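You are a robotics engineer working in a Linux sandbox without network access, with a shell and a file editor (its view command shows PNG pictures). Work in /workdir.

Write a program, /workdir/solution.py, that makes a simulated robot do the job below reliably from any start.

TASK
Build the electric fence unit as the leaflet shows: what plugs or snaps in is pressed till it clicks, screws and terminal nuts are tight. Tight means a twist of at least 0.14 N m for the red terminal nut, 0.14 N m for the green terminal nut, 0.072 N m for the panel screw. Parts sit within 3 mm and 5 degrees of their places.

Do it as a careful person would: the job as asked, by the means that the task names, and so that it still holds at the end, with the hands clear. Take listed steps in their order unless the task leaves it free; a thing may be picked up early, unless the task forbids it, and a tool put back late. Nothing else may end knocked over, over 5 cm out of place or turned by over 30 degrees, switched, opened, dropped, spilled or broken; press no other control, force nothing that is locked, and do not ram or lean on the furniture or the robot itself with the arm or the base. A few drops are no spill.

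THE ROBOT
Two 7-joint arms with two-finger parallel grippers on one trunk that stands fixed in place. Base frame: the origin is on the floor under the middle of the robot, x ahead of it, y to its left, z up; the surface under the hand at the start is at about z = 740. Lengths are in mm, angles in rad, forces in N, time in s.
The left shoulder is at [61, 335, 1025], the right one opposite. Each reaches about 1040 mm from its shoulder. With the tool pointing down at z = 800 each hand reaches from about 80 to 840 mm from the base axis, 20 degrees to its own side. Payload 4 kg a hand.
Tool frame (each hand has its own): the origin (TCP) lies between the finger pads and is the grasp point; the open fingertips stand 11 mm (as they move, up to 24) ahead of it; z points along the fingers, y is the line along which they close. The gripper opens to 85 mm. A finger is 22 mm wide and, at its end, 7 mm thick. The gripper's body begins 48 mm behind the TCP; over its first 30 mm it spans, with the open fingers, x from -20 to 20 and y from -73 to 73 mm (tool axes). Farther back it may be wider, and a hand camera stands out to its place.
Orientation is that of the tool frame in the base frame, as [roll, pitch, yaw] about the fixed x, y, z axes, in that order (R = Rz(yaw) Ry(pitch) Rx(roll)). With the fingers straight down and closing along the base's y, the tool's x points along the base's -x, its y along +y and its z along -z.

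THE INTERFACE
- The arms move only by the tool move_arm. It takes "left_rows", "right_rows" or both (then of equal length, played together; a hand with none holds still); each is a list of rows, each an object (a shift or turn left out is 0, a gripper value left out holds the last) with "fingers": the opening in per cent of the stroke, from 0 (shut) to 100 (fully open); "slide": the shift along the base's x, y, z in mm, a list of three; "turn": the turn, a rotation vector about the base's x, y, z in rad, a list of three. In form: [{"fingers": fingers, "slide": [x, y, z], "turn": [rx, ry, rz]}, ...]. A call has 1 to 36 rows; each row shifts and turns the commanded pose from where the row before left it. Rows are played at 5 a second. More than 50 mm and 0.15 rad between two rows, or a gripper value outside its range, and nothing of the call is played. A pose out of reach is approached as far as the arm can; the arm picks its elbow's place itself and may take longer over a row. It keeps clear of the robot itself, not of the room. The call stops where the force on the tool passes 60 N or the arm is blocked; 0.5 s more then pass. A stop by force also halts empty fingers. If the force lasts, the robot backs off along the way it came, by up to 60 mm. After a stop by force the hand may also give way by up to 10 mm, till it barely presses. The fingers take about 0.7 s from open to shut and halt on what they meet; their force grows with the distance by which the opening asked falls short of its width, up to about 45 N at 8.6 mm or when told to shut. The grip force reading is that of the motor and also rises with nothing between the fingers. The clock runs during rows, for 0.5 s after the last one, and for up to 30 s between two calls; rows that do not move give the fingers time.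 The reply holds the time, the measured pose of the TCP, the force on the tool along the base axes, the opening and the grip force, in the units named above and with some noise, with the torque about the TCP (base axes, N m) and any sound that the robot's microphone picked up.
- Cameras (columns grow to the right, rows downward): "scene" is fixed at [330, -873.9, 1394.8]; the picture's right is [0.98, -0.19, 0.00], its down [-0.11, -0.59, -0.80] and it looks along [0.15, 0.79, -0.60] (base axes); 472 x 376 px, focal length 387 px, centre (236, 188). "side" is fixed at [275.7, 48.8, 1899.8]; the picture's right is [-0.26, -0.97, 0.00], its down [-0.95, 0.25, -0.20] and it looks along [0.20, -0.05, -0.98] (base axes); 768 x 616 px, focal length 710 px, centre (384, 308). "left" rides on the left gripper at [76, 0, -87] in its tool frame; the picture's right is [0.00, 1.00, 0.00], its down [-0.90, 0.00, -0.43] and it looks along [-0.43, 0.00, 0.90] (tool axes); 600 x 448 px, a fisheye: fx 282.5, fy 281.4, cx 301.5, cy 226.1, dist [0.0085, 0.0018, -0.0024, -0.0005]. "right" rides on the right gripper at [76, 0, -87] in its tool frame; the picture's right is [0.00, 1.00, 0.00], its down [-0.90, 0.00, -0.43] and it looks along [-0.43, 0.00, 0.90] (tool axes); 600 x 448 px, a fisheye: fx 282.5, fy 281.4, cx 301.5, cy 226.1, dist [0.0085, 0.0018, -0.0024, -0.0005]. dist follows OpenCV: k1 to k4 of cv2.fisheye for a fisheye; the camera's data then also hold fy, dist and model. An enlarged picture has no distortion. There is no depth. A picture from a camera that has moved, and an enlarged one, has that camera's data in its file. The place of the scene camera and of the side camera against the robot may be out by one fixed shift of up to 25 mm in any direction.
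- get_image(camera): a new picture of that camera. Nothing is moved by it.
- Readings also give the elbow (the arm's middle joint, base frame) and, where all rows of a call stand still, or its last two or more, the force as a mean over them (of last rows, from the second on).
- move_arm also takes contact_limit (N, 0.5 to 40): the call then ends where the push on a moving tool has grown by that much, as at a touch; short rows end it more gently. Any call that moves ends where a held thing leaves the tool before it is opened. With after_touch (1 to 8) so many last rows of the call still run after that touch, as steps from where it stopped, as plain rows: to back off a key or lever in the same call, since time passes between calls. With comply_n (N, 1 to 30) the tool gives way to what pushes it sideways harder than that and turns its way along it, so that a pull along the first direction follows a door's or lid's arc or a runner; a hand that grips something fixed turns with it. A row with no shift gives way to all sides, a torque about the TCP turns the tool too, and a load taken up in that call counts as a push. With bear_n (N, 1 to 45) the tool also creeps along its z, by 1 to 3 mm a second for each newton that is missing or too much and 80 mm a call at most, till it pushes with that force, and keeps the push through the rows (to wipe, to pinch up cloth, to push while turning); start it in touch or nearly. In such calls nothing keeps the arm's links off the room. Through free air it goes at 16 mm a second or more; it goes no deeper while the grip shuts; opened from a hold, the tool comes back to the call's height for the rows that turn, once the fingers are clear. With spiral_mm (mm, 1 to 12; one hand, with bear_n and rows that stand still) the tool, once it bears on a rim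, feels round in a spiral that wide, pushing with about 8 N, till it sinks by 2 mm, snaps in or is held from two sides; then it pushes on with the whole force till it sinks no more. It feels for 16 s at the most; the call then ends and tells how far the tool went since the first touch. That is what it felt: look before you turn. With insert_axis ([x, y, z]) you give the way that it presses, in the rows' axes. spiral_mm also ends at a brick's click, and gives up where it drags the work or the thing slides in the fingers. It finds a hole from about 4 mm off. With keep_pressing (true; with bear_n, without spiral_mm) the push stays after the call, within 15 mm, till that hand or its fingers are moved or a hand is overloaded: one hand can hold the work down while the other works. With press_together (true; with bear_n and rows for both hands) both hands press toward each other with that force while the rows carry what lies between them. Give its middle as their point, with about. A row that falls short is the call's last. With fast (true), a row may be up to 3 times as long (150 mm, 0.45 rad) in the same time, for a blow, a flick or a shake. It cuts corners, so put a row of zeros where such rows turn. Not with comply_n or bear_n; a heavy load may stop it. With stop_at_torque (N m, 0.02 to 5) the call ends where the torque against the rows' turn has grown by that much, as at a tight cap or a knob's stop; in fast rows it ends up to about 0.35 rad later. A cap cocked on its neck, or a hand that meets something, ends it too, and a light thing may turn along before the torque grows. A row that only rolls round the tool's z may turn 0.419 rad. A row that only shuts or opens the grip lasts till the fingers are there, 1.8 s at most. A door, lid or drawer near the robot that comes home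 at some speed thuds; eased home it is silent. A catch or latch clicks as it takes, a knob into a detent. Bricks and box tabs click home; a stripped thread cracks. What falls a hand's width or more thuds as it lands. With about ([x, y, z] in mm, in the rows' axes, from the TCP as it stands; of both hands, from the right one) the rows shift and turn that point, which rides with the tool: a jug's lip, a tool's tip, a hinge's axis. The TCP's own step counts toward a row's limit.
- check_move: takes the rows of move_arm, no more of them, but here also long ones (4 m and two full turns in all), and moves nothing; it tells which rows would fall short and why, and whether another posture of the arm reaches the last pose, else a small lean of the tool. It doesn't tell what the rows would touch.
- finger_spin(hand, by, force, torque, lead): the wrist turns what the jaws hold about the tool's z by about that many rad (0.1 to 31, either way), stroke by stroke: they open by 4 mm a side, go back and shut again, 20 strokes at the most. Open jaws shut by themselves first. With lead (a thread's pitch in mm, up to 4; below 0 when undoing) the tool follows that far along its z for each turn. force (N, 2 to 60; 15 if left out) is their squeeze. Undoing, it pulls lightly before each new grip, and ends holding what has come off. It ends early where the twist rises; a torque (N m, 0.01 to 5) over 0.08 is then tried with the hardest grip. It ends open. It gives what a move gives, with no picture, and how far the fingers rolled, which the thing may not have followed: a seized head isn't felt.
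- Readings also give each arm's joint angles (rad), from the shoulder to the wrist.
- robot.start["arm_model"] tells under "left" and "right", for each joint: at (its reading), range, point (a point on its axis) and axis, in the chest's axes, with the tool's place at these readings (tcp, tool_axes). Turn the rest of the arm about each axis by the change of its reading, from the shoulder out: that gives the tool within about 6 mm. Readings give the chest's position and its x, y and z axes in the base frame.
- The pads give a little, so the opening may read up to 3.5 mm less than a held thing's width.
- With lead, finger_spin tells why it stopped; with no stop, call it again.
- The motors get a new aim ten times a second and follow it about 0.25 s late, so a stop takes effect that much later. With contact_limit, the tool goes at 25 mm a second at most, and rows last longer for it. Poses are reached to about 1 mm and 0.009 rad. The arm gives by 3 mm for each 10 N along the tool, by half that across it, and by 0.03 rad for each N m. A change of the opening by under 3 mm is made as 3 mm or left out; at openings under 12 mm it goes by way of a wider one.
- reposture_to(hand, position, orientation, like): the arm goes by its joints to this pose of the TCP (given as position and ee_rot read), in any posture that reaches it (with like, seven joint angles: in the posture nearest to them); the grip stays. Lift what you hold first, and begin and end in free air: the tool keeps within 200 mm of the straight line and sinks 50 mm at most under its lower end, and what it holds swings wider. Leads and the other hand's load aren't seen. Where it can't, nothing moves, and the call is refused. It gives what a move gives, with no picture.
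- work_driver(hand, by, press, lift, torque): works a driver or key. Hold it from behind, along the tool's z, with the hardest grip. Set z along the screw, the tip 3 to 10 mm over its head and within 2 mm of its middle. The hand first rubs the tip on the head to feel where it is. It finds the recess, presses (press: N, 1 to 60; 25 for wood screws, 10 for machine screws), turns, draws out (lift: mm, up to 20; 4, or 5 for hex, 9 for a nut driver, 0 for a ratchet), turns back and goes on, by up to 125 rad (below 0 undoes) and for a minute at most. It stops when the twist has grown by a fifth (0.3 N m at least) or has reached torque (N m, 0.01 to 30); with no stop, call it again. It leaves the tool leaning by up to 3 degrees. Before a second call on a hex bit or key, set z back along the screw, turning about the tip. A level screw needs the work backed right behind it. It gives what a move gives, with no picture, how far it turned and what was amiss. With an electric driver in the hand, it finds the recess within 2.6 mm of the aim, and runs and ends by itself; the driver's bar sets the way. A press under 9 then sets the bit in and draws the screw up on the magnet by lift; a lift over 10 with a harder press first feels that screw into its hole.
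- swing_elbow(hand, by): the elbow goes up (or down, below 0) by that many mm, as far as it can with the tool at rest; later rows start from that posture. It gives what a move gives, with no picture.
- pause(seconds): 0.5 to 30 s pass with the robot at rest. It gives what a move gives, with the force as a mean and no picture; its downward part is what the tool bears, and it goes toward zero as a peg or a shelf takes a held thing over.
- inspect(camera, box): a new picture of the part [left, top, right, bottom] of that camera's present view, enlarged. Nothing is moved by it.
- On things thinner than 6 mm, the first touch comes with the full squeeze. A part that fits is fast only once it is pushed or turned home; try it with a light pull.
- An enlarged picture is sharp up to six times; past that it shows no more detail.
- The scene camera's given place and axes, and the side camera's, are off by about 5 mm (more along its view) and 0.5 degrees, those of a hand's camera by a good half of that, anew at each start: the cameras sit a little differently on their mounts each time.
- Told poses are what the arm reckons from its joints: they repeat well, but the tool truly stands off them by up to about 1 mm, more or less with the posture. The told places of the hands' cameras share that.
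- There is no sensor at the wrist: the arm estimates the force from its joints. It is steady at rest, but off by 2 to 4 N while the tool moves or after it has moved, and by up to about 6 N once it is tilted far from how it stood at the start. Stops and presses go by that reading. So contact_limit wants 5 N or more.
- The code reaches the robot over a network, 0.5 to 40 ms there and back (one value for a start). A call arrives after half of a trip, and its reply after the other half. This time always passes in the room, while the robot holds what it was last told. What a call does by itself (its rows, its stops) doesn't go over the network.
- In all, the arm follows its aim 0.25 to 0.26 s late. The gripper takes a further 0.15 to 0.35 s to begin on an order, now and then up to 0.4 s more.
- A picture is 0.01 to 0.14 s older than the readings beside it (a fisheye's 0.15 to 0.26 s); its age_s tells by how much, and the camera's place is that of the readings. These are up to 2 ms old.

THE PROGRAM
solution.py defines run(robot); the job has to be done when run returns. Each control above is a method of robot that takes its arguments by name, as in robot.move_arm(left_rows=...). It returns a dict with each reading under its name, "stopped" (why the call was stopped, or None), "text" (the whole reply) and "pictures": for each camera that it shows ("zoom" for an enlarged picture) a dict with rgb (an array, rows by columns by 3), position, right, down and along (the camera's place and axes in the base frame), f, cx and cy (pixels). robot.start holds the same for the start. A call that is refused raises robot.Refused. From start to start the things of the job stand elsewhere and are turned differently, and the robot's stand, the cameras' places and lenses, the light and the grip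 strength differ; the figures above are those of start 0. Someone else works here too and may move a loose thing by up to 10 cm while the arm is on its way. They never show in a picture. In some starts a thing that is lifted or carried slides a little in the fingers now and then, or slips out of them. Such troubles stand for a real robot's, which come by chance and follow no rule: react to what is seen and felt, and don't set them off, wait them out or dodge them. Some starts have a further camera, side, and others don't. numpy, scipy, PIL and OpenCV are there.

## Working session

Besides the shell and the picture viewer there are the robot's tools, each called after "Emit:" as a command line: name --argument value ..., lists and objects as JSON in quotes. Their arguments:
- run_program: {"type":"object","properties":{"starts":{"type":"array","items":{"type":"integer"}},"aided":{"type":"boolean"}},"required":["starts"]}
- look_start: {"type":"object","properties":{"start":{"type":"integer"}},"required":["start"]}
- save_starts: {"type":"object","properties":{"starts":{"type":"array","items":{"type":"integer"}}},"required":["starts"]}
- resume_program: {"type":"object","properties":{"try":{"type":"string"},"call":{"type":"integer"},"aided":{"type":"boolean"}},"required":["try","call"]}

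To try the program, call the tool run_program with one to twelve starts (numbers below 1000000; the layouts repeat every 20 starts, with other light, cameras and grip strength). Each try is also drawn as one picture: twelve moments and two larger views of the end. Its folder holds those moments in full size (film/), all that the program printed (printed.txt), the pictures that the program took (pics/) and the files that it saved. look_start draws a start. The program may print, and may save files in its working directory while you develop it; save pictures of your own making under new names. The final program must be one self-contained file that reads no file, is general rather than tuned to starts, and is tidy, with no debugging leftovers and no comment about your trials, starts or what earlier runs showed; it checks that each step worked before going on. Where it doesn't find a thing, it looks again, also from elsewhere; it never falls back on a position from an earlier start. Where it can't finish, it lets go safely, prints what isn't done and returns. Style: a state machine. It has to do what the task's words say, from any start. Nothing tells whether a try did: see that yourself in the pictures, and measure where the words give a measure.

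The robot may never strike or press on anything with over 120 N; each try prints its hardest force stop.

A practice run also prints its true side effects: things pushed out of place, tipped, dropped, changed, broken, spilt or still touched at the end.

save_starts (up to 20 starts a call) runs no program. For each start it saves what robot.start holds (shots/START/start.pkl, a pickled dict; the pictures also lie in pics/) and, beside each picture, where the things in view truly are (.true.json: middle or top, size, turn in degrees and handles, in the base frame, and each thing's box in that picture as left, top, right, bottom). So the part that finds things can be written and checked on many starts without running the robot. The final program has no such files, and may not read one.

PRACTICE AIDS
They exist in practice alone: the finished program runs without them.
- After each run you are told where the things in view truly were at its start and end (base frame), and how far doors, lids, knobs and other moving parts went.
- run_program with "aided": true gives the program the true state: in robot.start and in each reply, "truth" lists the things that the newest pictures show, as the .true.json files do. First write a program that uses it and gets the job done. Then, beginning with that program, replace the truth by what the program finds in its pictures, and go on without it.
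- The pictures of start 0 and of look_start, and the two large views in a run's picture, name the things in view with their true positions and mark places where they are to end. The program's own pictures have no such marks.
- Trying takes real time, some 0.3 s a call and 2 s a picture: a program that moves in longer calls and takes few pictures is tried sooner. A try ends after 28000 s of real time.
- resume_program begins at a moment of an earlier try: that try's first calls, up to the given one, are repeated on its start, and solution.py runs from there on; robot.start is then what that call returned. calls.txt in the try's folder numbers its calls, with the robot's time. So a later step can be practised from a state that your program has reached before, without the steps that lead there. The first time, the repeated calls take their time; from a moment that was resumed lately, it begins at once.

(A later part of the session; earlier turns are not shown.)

```bash
cd /workdir; cat src/s80_job.py | head -330
```

```text
# ----------------------------------------------------------------------------
# The job: a state machine. Each state is a method that returns the next one.
# ----------------------------------------------------------------------------

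LOOKOUTS = ((600, 0), (600, 170), (600, -170), (480, 80), (720, 80))
CALIBRATION_VIEWS = ((290, 0.0, 0.0), (290, 1.3, 0.0), (270, -1.3, -0.1), (250, -2.7, -0.3))
SURVEY_GRID = ((-140, 60), (30, 60), (190, 60), (190, 240), (30, 240), (-140, 240), (-140, 430), (30, 430), (190, 430))
SURVEY_SHIFTS = ((0, 0), (-50, 80), (20, -50), (-90, 20))
SEARCH_GRID = ((-55, -55), (55, -55), (55, 55), (-55, 55))
MOST_SETBACKS = 12
MOST_TAKES = 12
MOST_ALIGNMENTS = 4
SNAP_FORCE = 28


class Progress:
    """How the present step has gone so far."""

    def __init__(self):
        self.setbacks = self.surveys = self.takes = self.asides = self.alignments = self.spins = 0
        self.misses = []        # where the part has been missed since it was last seen
        self.failed_grasps = []
        self.in_seat = self.fast = self.stalled = False
        self.turned = 0.0


class Job:
    def __init__(self, robot):
        self.robot = robot
        self.right, self.left = self.hands = Hand(robot, "right"), Hand(robot, "left")
        self.hand = self.left
        self.bench = Bench()
        self.relief = self.bench.relief()
        self.todo = list(STEPS)
        self.progress = Progress()
        self.part = self.plan = None
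        self.held = None        # the part's pose in the tool's frame
        self.offset = None      # the pose in which it is to be let go, in its seat's frame
        self.home = None        # the tool's pose that brings it there
        self.state = self.locate

    def run(self):
        while self.state is not None:
            try:
                #D note('==', self.state.__name__, self.todo[0].kind.name if self.todo else '', job=self)
                self.state = self.state()
            except (Setback, self.robot.Refused) as setback:
                print(f"{self.state.__name__}: {setback}")
                #D note('SETBACK', setback)
                self.progress.setbacks += 1
                self.state = self.recover if self.progress.setbacks < MOST_SETBACKS else self.stop

    # What the states share

    def park(self):
        place = (330, 600 * self.hand.side, TABLE + 300)
        self.hand.fly(tool_pose(place, self.hand.bearing(place) + math.pi), self.relief, STROKE)

    def use(self, hand):
        """Makes this the working hand, with the other one out of its way."""
        if hand is not self.hand:
            self.park()
            self.hand = hand
        return hand

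    def hands_in_turn(self):
        return sorted(self.hands, key=lambda hand: hand is not self.hand)

    def use_nearest(self, point):
        """Uses the hand that has a point better within its reach; the working one where they are about equal."""
        return self.use(min(self.hands, key=lambda hand: np.linalg.norm(point - hand.shoulder) - 60 * (hand is self.hand)))

    def view_housing(self, distance, twist=0.0, lean=0.0):
        hand, housing = self.hand, self.bench.housing
        hand.fly(hand.viewpoint(carry(housing, RIM * UP), distance, twist, (0, lean, 0)), self.relief, STROKE)
        return hand.look(carry(housing, rectangle(200, 270, RIM)))

    def slant_views(self, target, slants, border):
        """Pictures of the part from one side after another, at the first of these slants at which a point on it shows."""
        part, relief, taken = self.part, self.bench.relief(self.part), []
        for hand, T in (option for slant in slants for option in slant_viewpoints(self.hands_in_turn(), relief, target, slant)):
            if all(np.linalg.norm(turn_between(T, other)) > 0.9 for other in taken):
                if self.use(hand).can_follow(hand.path(hand.pose, T, hand.yaw, hand.winding(T))):
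                    hand.fly(T, self.relief, STROKE)
                    taken.append(T)
                    yield hand.look_at(part.kind.model, part.pose, border, self.bench.around(part))

    def make_out(self, view):
        """Finds how the part lies, from a view from above and two from the sides. Gives its pose and a score."""
        part, kind = self.part, self.part.kind
        part.askew = kind is PANEL or self.bench.is_over_unit(part.middle)
        if not part.askew:
            part.pose = max([(0.3, kind, part.pose), *sightings([view], [kind], True)], key=lambda one: one[0])[2]
        views = [view, *itertools.islice(self.slant_views(part.middle, (0.75, 1.05, 1.3), 15 + 10 * part.askew), 2)]
        T, score = (part.pose, 0.0) if part.askew else settle(views, kind, part.pose)
        if part.askew or (score < 0.45 and not self.progress.asides):
            found, share = disentangle(views, kind, part.pose)
            if part.askew or share > 0.5:
                T, score, part.askew = found, share + 0.1, True
        #D note('  made out', 'askew' if part.askew else '', round(score, 2)); keep(self, 'slant', views, [(kind.model, T)])
        return T, score

    def find_parent(self, step, at):
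        """Measures anew where a step's parent is, as the unit has some play in its fixture. The step's part is
        in the way `at` a pose. Gives the parent's pose, and a close view of the seat."""
        bench, parent = self.bench, step.parent
        T = bench.pose_of(parent)
        blockers = [(model, place) for model, place in bench.unit() if model is not parent.model]
        views = [self.hand.look(None, blockers), self.hand.look_at(step.kind.model, T @ step.seat, 25, blockers)]
        useful, model = (views[:1], EMPTY_HOUSING) if parent is HOUSING else (views, parent.model)
        useful = [view.behind([(step.kind.model, at)]) for view in useful]
        near, far = (fit_pose(useful, model, start, (2, 2, 0.5, 0.002, 0.002, 0.01))
                     for start in (T, search_pose(useful, model, T, (4, 4, 0, 0.02))))
        T, share = near if near[1] > far[1] + 0.05 else far
        #D note('  parent', (T - bench.pose_of(parent))[:3, 3], round(yaw_of(T) / DEG, 2), round(share, 2)); keep(self, 'parent', [v.behind([(step.kind.model, at)]) for v in views], [(parent.model, T)])
        if share < 0.25:
            raise Setback(f"the {parent.name} is not seen where it should be")
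        bench.housing = flat_pose(*(T @ inverse(bench.seat_of(parent)))[:2, 3], TABLE, yaw_of(T))
        return T, views[1].behind([(parent.model, T)])

    def seat_pose(self, step, parent=None):
        if step.parent is None:
            return step.seat
        return (self.bench.pose_of(step.parent) if parent is None else parent) @ step.seat

    def lies_in_seat(self):
        """Whether a part that has slipped from the fingers has gone straight into its seat."""
        step = self.todo[0]
        off, symmetry = inverse(self.seat_pose(step)) @ self.part.pose, step.kind.symmetry
        return (np.linalg.norm(off[:2, 3]) < 2.5 and -3 < off[2, 3] < step.entry - 2 and lean_of(off) < 5 * DEG
                and abs(wrap(symmetry * yaw_of(off))) <= symmetry * 4 * DEG)

    def load(self):
        """Points of the held part, in the tool's frame."""
        return carry(self.held, self.part.kind.model.edge_points(6.0))

    def proud(self):
        """How far the tool still is over where it is to end."""
        return self.hand.position[2] - self.home[2, 3]

    def see_held(self, blockers=()):
        """Measures how the part sits in the fingers. Gives its pose, and the share of its edges that shows there."""
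        hand, kind = self.hand, self.part.kind
        hand.go([], rest=1)
        view = hand.look() if kind is PANEL else hand.look_at(kind.model, hand.pose @ self.held, 10, blockers)
        T, share = fit_in_hand(view, kind, view.tool @ self.held)
        #D keep(self, 'held', [view], [(kind.model, T)])
        if share >= 0.3 and not self.plan.grasp.rough:
            self.held = inverse(view.tool) @ T
        return T, share

    def beside_seat(self):
        """Whether the held part is seen to have gone down beside its seat. A plug that binds may drag its seat along a little."""
        step = self.plan.step
        seat, middle, slack = self.seat_pose(step), step.kind.model.middle, 8 if step.snaps else 3
        T, share = self.see_held(self.bench.unit())
        #D note('  beside', carry(T, middle) - carry(seat, middle), round(lean_of(T) / DEG, 1), round(share, 2))
        return share > 0.45 and (np.linalg.norm((carry(T, middle) - carry(seat, middle))[:2]) > slack or lean_of(T) > 8 * DEG)

    def let_go(self, T):
        """Opens the fingers, and notes the part as lying at T."""
        self.hand.grip(max(self.hand.opening, self.plan.grasp.width) + OPEN_TO_LEAVE)
        self.held = None
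        self.part.pose, self.part.sure, self.part.askew = T, False, False
        self.bench.loose.append(self.part)
        self.relief = self.bench.relief()

    def touch_top(self):
        """Lowers the shut fingertips onto the part in its seat."""
        step = self.todo[0]
        top = carry(self.seat_pose(step), step.kind.model.high[2] * UP)
        options = pushing_poses(self.hands_in_turn(), self.bench.relief(self.part), top)
        if not options:
            raise Setback(f"there is no room for the fingertips on the {step.kind.name}")
        hand, self.home = options[0]
        self.use(hand).fly(shifted(self.home, 25 * UP), self.relief, 0)
        hand.trim(self.home)
        hand.descend(shifted(self.home, -3 * UP), 20, 7)
        #D note('  top felt', round(self.proud(), 1))

    # Getting to know the table

    def locate(self):
        """Finds the housing."""
        hand, views = self.use(self.right), []
        for place in LOOKOUTS:
            hand.fly(hand.viewpoint(np.array([*place, TABLE]), 450, 0, (0, -0.2, 0)), self.relief, STROKE)
            views.append(hand.look())
            if len(views) > 1:
                T, share = find_white_box(views, EMPTY_HOUSING, (170, 240), RIM)
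                #D note('housing', None if T is None else (T[:3, 3], yaw_of(T) / DEG), share); keep(self, 'locate', views, [] if T is None else [(EMPTY_HOUSING, T)])
                if share > (0.4 if place == LOOKOUTS[-1] else 0.6):
                    self.bench.housing = flat_pose(*T[:2, 3], TABLE, yaw_of(T))
                    self.relief = self.bench.relief()
                    return self.calibrate
        print("The housing is not to be seen.")
        return self.stop

    def calibrate(self):
        """Measures, on the housing, how each camera sits on its hand."""
        change = self.progress.setbacks % 4
        for hand in self.hands:
            self.use(hand)
            views = [self.view_housing(distance + 8 * change, (twist + 0.2 * change) * hand.side, lean)
                     for distance, twist, lean in CALIBRATION_VIEWS]
            housing, mount, error = calibrate(views, self.bench.housing)
            #D note('calibrated', housing[:3, 3], yaw_of(housing) / DEG, mount[:3, 3], round(error, 2)); keep(self, 'calib', views, [(HOUSING.model, housing)])
            if error > 2:
                raise Setback(f"the {hand.name} camera's views of the housing differ by {error:.1f} mm")
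            self.bench.housing, hand.mount = housing, mount
        return self.survey

    def survey(self):
        """Looks over the table on both sides of the housing, and notes all that stands there."""
        shift = SURVEY_SHIFTS[self.progress.surveys % len(SURVEY_SHIFTS)]
        self.progress.surveys += 1
        views, wide_views = [], []
        for hand in self.hands_in_turn():
            self.use(hand)
            for x, y in np.add(SURVEY_GRID, shift):
                target = self.bench.housing[:3, 3] + (x, y * hand.side, 0)
                hand.fly(hand.viewpoint(target, 370), self.relief, STROKE)
                views.append(hand.look(box=CLEAR_VIEW))
                wide_views.append(hand.look())
        #D keep(self, 'survey', views + wide_views, None)
        self.bench.take_stock(views, wide_views, [step.kind for step in self.todo])
        self.relief = self.bench.relief()
        return self.choose

    def search(self):
        """Looks for a lost part round the place where it was last seen."""
        place = np.array([*self.progress.misses[0][:2], TABLE])
        hand, views, count = self.use_nearest(place), [], len(self.bench.loose)
        for x, y in SEARCH_GRID:
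            hand.fly(hand.viewpoint(place + (x, y, 0), 320), self.relief, STROKE)
            views.append(hand.look(box=CLEAR_VIEW))
        #D keep(self, 'search', views, None)
        self.bench.find_parts(views, [step.kind for step in self.todo if step.kind is self.part.kind], True, place)
        self.relief = self.bench.relief()
        return self.choose if len(self.bench.loose) > count else self.survey

    # Taking a part

    def choose(self):
        """Picks the part for the next step."""
        if not self.todo:
            return self.stop
        step = self.todo[0]
        parts = [part for part in self.bench.loose if part.kind is step.kind]
        if parts:
            self.part = min(parts, key=lambda part: np.linalg.norm(part.middle - self.seat_pose(step)[:3, 3]))
            return self.sight
        if self.progress.surveys < len(SURVEY_SHIFTS):
            return self.survey
        print(f"No {step.kind.name} is to be seen.")
        return self.stop

    def sight(self):
        """Looks at the part from above, to be sure of its place; and from the sides, where it may have fallen over."""
        part, kind, place = self.part, self.part.kind, self.part.middle
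        hand = self.use_nearest(place)
        hand.fly(hand.viewpoint(place, 200 + 0.7 * kind.size.max()), self.relief, STROKE)
        view = hand.look_at(kind.model, part.pose, 20 if part.sure else 30, self.bench.around(part))
        T, score = examine([view], kind, part.pose)
        if not part.sure or (kind.headings and 0.2 < score < 0.55):
            T, score = self.make_out(view)
        #D note('  sight', (T - part.pose)[:3, 3], round(wrap(yaw_of(T) - yaw_of(part.pose)) / DEG, 1), 'lean', round(lean_of(T) / DEG), round(score, 2)); keep(self, 'sight', [view], [(kind.model, T)])
        if score < max(0.42 - 0.03 * self.progress.surveys, 0.33) + self.bench.doubt(carry(T, kind.model.middle)):
            raise Setback(f"the {kind.name} is not where it was thought to be")
        part.pose, part.sure, self.progress.misses = T, True, []
        self.bench.note_slots()
        self.relief = self.bench.relief()
        self.progress.in_seat = part.askew and self.lies_in_seat()
        if self.progress.in_seat:
            return self.secure
        return self.orient if kind is RELAY and not (part.fallen or part.askew) else self.prepare

    def orient(self):
        """Looks under the relay from the side. From above it is the same at each quarter turn, but its blade is not."""
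        part, evidence = self.part, 0.0
        for view in itertools.islice(self.slant_views(carry(part.pose, 4.4 * UP), (0.38,), 8), 3):
            found, _ = fit_pose([view], RELAY.model, part.pose, (1, 1, 1, 0, 0, 0.02), 2.0)
            evidence += blade_evidence(view, found)
            #D note('  blade', round(evidence, 1)); keep(self, 'blade', [view], [(RELAY.model, found)])
            if abs(evidence) > 6:
                break
        if evidence < 0 or evidence == 0 and self.progress.takes % 2:
            part.pose = part.pose @ flat_pose(0, 0, 0, math.pi / 2)
        return self.prepare

    def prepare(self):
        """Chooses the hand and the grasp."""
        part, progress = self.part, self.progress
        if progress.takes >= MOST_TAKES:
            print(f"The {part.kind.name} does not go to its seat.")
            return self.stop

        def dislike(hand, grasp):
            return 0.5 * (hand is not self.hand) + 2 * sum(grasp.is_like(other) for other in progress.failed_grasps)

        tumble = part.fallen and not part.askew and progress.asides > 0
        for plan in plans_for(self.hands, self.bench, part, self.todo[0], dislike, progress.setbacks > 1, tumble):
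            if self.use(plan.hand).can_follow(plan.route()):
                self.plan, self.offset = plan, inverse(self.seat_pose(plan.step)) @ plan.goal
                #D note('  plan', plan.hand.name, 'direct' if plan.step.parent else f'via {plan.goal[:2, 3]} tilt {lean_of(plan.goal) / DEG:.0f}', 'rough' * plan.grasp.rough, 'cost', round(plan.cost, 1), 'grasp', round(plan.grasp.cost, 1), plan.grasp.width, 'lean', yaw_and_lean(plan.start @ plan.grasp.tool)[1] / DEG, yaw_and_lean(plan.goal @ plan.grasp.tool)[1] / DEG)
                return self.approach
            #D note('  cannot follow', plan.hand.name, round(plan.cost, 1))
        raise Setback(f"no hand can take the {part.kind.name} to its seat")

    def approach(self):
        """Brings the open fingers over the part, looks once more, and lowers them round it."""
        hand, part, plan, kind = self.hand, self.part, self.plan, self.part.kind
        if kind is PANEL:
            view = self.view_housing(290, hand.twist(plan.goal @ plan.grasp.tool))
            T, share = fit_pose([view.behind([(PANEL.model, part.pose)])], HOUSING.model, self.bench.housing, (2, 2, 0.5, 0.002, 0.002, 0.01), 2.0)
            self.bench.housing = T if share > 0.4 else self.bench.housing
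        tool = plan.start @ plan.grasp.tool
        top = carry(part.pose, kind.model.corners)[:, 2].max()
        hover = shifted(tool, (top + 30 + tip_length(plan.grasp.width) - tool[2, 3]) * UP)
        hand.fly(hover, self.relief, opening_for(tool, plan.grasp.width, OPEN_TO_TAKE))
        view = hand.look_at(kind.model, part.pose, 15, self.bench.around(part))
        shown = view.open_to(carry(part.pose, kind.model.corners)).mean()
        if shown > 0.5 and not part.askew:
            T, score = examine([view], kind, plan.start, 3.0)
            #D note('  hover', (T - plan.start)[:3, 3], round(wrap(yaw_of(T) - yaw_of(plan.start)) / DEG, 1), round(score, 2)); keep(self, 'hover', [view], [(kind.model, T)])
            if score < 0.28:
                raise Setback(f"the {kind.name} is no longer where it was")
            plan.start = slid_to(plan.start, T, kind.model.middle)
            tool = plan.start @ plan.grasp.tool
        #D else: note('  hidden', round(shown, 2)); keep(self, 'hidden', [view], [(kind.model, plan.start)])
```

```bash
cd /workdir; cat src/s80_job.py | tail -n +331
```

```text
        hand.trim(tool)
        if not hand.descend(tool, 6) and hand.position[2] > tool[2, 3] + 2:
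            self.progress.failed_grasps.append(plan.grasp)
            raise Setback(f"the fingers met something beside the {kind.name}")
        return self.take

    def take(self):
        """Shuts the fingers on the part and lifts it."""
        hand, plan, progress = self.hand, self.plan, self.progress
        if not plan.grasp.fits(hand.grip(0)):
            progress.failed_grasps.append(plan.grasp)
            raise Setback(f"the fingers shut to {hand.opening:.1f} mm on the {self.part.kind.name}")
        self.held = inverse(hand.pose) @ plan.start
        if self.part.askew and not hand.play(hand.column(hand.pose, hand.position[2], hand.position[2] + 12, 3), contact_limit=20):
            progress.failed_grasps.append(plan.grasp)
            self.held = None
            raise Setback(f"the {self.part.kind.name} has not come up with the fingers")
        self.bench.loose.remove(self.part)
        self.relief = self.bench.relief()
        progress.takes += 1
        progress.asides += plan.grasp.rough
        progress.alignments = 0
        hand.rise(20, 8)
        return self.carry

    # Fitting it

    def carry(self):
        """Brings the part over its seat."""
        hand, step = self.hand, self.plan.step
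        hover = shifted(self.seat_pose(step) @ self.offset @ inverse(self.held), (step.hover - self.offset[2, 3]) * UP)
        hand.fly(hover, self.relief, load=self.load())
        if not hand.descend(hover):
            raise Setback(f"the hand was stopped over the {step.kind.name}'s seat: {hand.reply['stopped']}")
        return self.align

    def align(self):
        """Measures how the part sits in the fingers and where its seat is, and lines the two up."""
        hand, step, kind = self.hand, self.plan.step, self.part.kind
        self.progress.alignments += 1
        T, share = self.see_held()
        if not self.plan.grasp.fits(hand.opening) or (share < 0.3 and step.entry):
            raise Setback(f"the {kind.name} is not seen in the fingers")
        parent = None if step.parent is None or kind is PANEL else self.find_parent(step, T)[0]
        self.home = self.seat_pose(step, parent) @ self.offset @ inverse(self.held)
        hand.trim(self.home)
        return self.insert

    def insert(self):
        """Lowers the part till it touches, and presses it home. Where that has failed before, it feels for the seat."""
        hand, step, progress = self.hand, self.plan.step, self.progress
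        early = self.offset[2, 3]
        drops_in, brink = early > step.let_go[0] + 1, step.entry - early
        hand.latched = False
        untouched = hand.descend(shifted(self.home, (0 if drops_in else -3) * UP), brink + 7, 7)
        #D note('  touch', round(self.proud(), 1), untouched)
        if not self.plan.grasp.fits(hand.opening):
            raise Setback(f"the {step.kind.name} has left the fingers")
        if not step.entry or (drops_in and untouched):
            return self.release
        if self.proud() > brink + 3:
            return self.withdraw

        def on_brink():
            return not hand.latched and self.proud() > max(brink - 3, 3)

        force = 18 if step.snaps else 6 if step.thread else 12
        hand.press(force)
        #D note('  pressed', 0, round(self.proud(), 1), hand.latched, hand.position - self.home[:3, 3])
        for spiral in (2.5, 5.0)[:progress.alignments - 1]:
            if on_brink():
                hand.press(max(force, 10), spiral_mm=spiral)
                hand.press(force)
                #D note('  pressed', spiral, round(self.proud(), 1), hand.latched, hand.position - self.home[:3, 3])
        for force in (SNAP_FORCE, SNAP_FORCE + 8) if step.snaps else ():
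            if not hand.latched and not on_brink():
                hand.press(force)
                #D note('  pressed', force, round(self.proud(), 1), hand.latched, hand.position - self.home[:3, 3])
        if not (step.snaps and hand.latched) and (self.proud() > 3 or (step.snaps or progress.alignments > 1) and self.beside_seat()):
            return self.withdraw
        if drops_in and self.proud() < -1:
            hand.rise(-self.proud())
        return self.release

    def withdraw(self):
        """Lifts a part that has not gone in, to line it up anew."""
        step, progress = self.plan.step, self.progress
        self.hand.rise(max(step.hover - self.offset[2, 3] - self.proud(), 5), 8)
        if progress.alignments < MOST_ALIGNMENTS:
            return self.align
        progress.failed_grasps.append(self.plan.grasp)
        raise Setback(f"the {step.kind.name} does not go into its seat")

    def release(self):
        """Lets go and draws the fingers straight up."""
        step = self.plan.step
        self.let_go(self.seat_pose(step))
        self.progress.in_seat = step.parent is not None
        self.hand.rise(step.hover + 5, 12)
        self.progress.fast = step.snaps and self.hand.latched
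        return self.secure if self.progress.in_seat else self.sight

    def secure(self):
        """Chooses what the part in its seat still needs."""
        step = self.todo[0]
        if self.progress.fast or not (step.snaps or step.thread):
            return self.verify
        return self.push if step.snaps else self.tighten

    def push(self):
        """Presses a part that has not clicked with the shut fingertips; takes it anew if it does not go home."""
        self.touch_top()
        hand, progress = self.hand, self.progress
        hand.latched = False
        for force in (SNAP_FORCE + 4, SNAP_FORCE + 14):
            if not hand.latched and self.proud() < self.todo[0].entry + 2:
                hand.press(force)
        proud = self.proud()
        hand.rise(30, 10)
        #D note('  pushed', round(proud, 1), hand.latched)
        progress.fast = progress.in_seat = hand.latched or abs(proud) < 1.5
        if progress.fast:
            return self.verify
        self.part.pose = shifted(self.part.pose, proud * UP)
        return self.prepare

    def tighten(self):
        """Brings the hand that can stand straightest over a screw or a nut there."""
        step = self.todo[0]
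        grip = step.kind.grips[0]

        def tool_over(hand, parent=None):
            point = carry(self.seat_pose(step, parent), grip.point)
            T = tool_pose(point + (tip_length(grip.width) - grip.depths[0]) * UP, hand.bearing(point) + math.pi)
            return hand.within_reach(T, point, (REACH[0], REACH[1] - 3))

        hand = self.use(min(self.hands_in_turn(), key=lambda hand: round(np.linalg.norm(yaw_and_lean(tool_over(hand))[1]) / 0.02)))
        hand.fly(shifted(tool_over(hand), 45 * UP), self.relief, grip.width + OPEN_TO_TAKE)
        self.home = tool_over(hand, self.find_parent(step, self.part.pose)[0])
        return self.straddle

    def straddle(self):
        """Shuts the fingers on the screw or the nut. A screw's head is so low that they must all but touch the panel."""
        hand, step, progress = self.hand, self.todo[0], self.progress
        hand.trim(self.home)
        if step.kind is SCREW:
            if hand.descend(shifted(self.home, -6 * UP), 13, 6) or self.proud() > 4.5:
                raise Setback("the fingers do not reach the panel beside the screw")
            #D note('  panel felt', round(self.proud(), 1))
            hand.rise(1 if progress.turned else 4)
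        elif not hand.descend(shifted(self.home, step.thread.left_after(progress.turned) * UP), 6):
            raise Setback(f"the fingers met something beside the {step.kind.name}")
        if not -3.5 < hand.grip(0) - step.kind.grips[0].width < 2.5:
            progress.in_seat = hand.opening > 2
            raise Setback(f"the fingers shut to {hand.opening:.1f} mm on the {step.kind.name}")
        if not progress.turned:
            hand.press(6)
        return self.turn

    def turn(self):
        """Runs it down its thread for a while. It is tight once it holds the twist without turning on. Where the
        fingers slip on it short of the full twist, a smaller margin over the twist required will do."""
        hand, step, progress = self.hand, self.todo[0], self.progress
        thread = step.thread
        torque = thread.torque * np.interp(progress.turned / thread.angle, (1.1, 1.2, 1.9, 2.0), (1, 0.82, 0.82, 0.75))
        lead = 0.05 if step.kind is SCREW and progress.turned else np.clip(thread.left_after(progress.turned) / 3, 0.05, thread.pitch)
        reply = hand.spin(by=19, force=20 if torque > 0.08 else 50, torque=float(torque), lead=float(lead))
        stalled, rolled = "twist" in str(reply["stopped"]), reply["fingers rolled"]
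        tight = stalled and rolled < (1.0 if progress.stalled else 0.15)
        progress.turned += max(rolled, 0.01)
        progress.stalled = stalled
        progress.spins += 1
        #D note('  spin', round(torque, 3), reply['fingers rolled'], round(progress.turned, 1), 'over home', round(self.proud(), 1), reply['stopped'])
        above = shifted(self.home, 18 * UP)
        hand.grip(step.kind.grips[0].width + OPEN_TO_TAKE)
        hand.go(hand.path(hand.pose, above, hand.yaw, hand.winding(above)))
        hand.raise_elbow()
        if tight:
            return self.gauge
        if progress.spins % 9:
            return self.straddle
        progress.turned *= stalled
        raise Setback(f"the {step.kind.name} is not yet tight")

    def gauge(self):
        """Feels whether a screw or a nut that has come tight early is all the way down."""
        step = self.todo[0]
        if self.progress.turned < 0.7 * step.thread.angle:
            self.touch_top()
            if self.proud() > 2:
                raise Setback(f"the {step.kind.name} is stuck short of its seat")
        self.hand.rise(25)
        self.progress.fast = True
        return self.verify

    def verify(self):
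        """Looks whether the part sits in its seat; from other sides too, where that is not plain."""
        hand, step, part, progress = self.hand, self.todo[0], self.part, self.progress
        model, spin = part.kind.model, 0.05 if part.kind.symmetry else 0
        for twist in (np.clip(hand.twist(hand.pose), -2.6, 2.6), 0.7, -0.7):
            if part.kind is PANEL:
                parent, view = None, self.view_housing(300, twist)
            else:
                hand.fly(hand.viewpoint(part.middle, 170 + part.kind.size.max(), twist, aside=0.42), self.relief, STROKE)
                parent, view = self.find_parent(step, part.pose)
            seat = self.seat_pose(step, parent)
            T = search_pose([view], model, seat, (5, 5, 0, spin))
            T, share = fit_pose([view], model, T, (2, 2, 3 if part.kind.size.max() > 40 else 0.01, 0.01, 0.01, spin))
            #D note('  verify', part.kind.name, (T - seat)[:3, 3], turn_between(seat, T) / DEG, round(share, 2)); keep(self, 'verify', [view], [(model, T)])
            if share > 0.35 if progress.fast else share > 0.55 and np.linalg.norm((T - seat)[:3, 3]) < 3.2:
                self.bench.loose.remove(part)
                self.bench.fitted.append((part.kind, self.bench.seat_of(step.parent) @ step.seat))
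                self.todo.pop(0)
                self.progress = Progress()
                return self.choose
        progress.in_seat = progress.fast = False
        if share < 0.45:
            raise Setback(f"the {part.kind.name} is not seen in its seat")
        part.pose = T
        return self.prepare

    # When things go wrong

    def recover(self):
        """Gets the hand free and clear, and goes back to what is known."""
        hand, part = self.hand, self.part
        if any(hand.mount is NOMINAL_MOUNT for hand in self.hands):
            return self.locate
        hand.play([], rest=4)
        if self.held is not None and hand.opening > 2:
            return self.put_back
        if self.held is not None:
            self.let_go(hand.pose @ self.held)
        elif self.plan is not None and hand.opening < self.plan.grasp.width + 3:
            hand.grip(self.plan.grasp.width + OPEN_TO_LEAVE)
        if hand.position[2] < TABLE + 200:
            hand.back_off(50)
        if self.progress.in_seat:
            return self.secure
        if part not in self.bench.loose:
            return self.survey
        self.progress.misses.append(part.middle)
        if part.kind is PANEL and not part.sure and len(self.progress.misses) == 1:
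            part.pose = shifted(part.pose, (TABLE + 40 - part.pose[2, 3]) * UP)
            return self.sight
        self.bench.give_up(part)
        return self.search if len(self.progress.misses) % 4 else self.survey

    def put_back(self):
        """Sets the held part down where it came from."""
        hand, plan = self.hand, self.plan
        goal = plan.start @ plan.grasp.tool
        hand.fly(shifted(goal, 25 * UP), self.relief, load=self.load())
        hand.trim(goal)
        hand.descend(shifted(goal, -2 * UP), 15, 7)
        self.let_go(plan.start)
        hand.rise(30, 12)
        return self.sight

    def stop(self):
        """Sets down what is still held, takes the hands clear, and says what is not done."""
        hand = self.hand
        try:
            if self.held is not None:
                hand.descend(shifted(hand.pose, (TABLE + 15 - hand.position[2]) * UP))
                self.let_go(hand.pose @ self.held)
            self.park()
        except (Setback, self.robot.Refused) as setback:
            print(f"stop: {setback}")
        if self.todo:
            print("Not fitted: " + ", ".join(step.kind.name for step in self.todo) + ".")
        else:
            print("The fence unit is built.")


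def run(robot):
    Job(robot).run()
```

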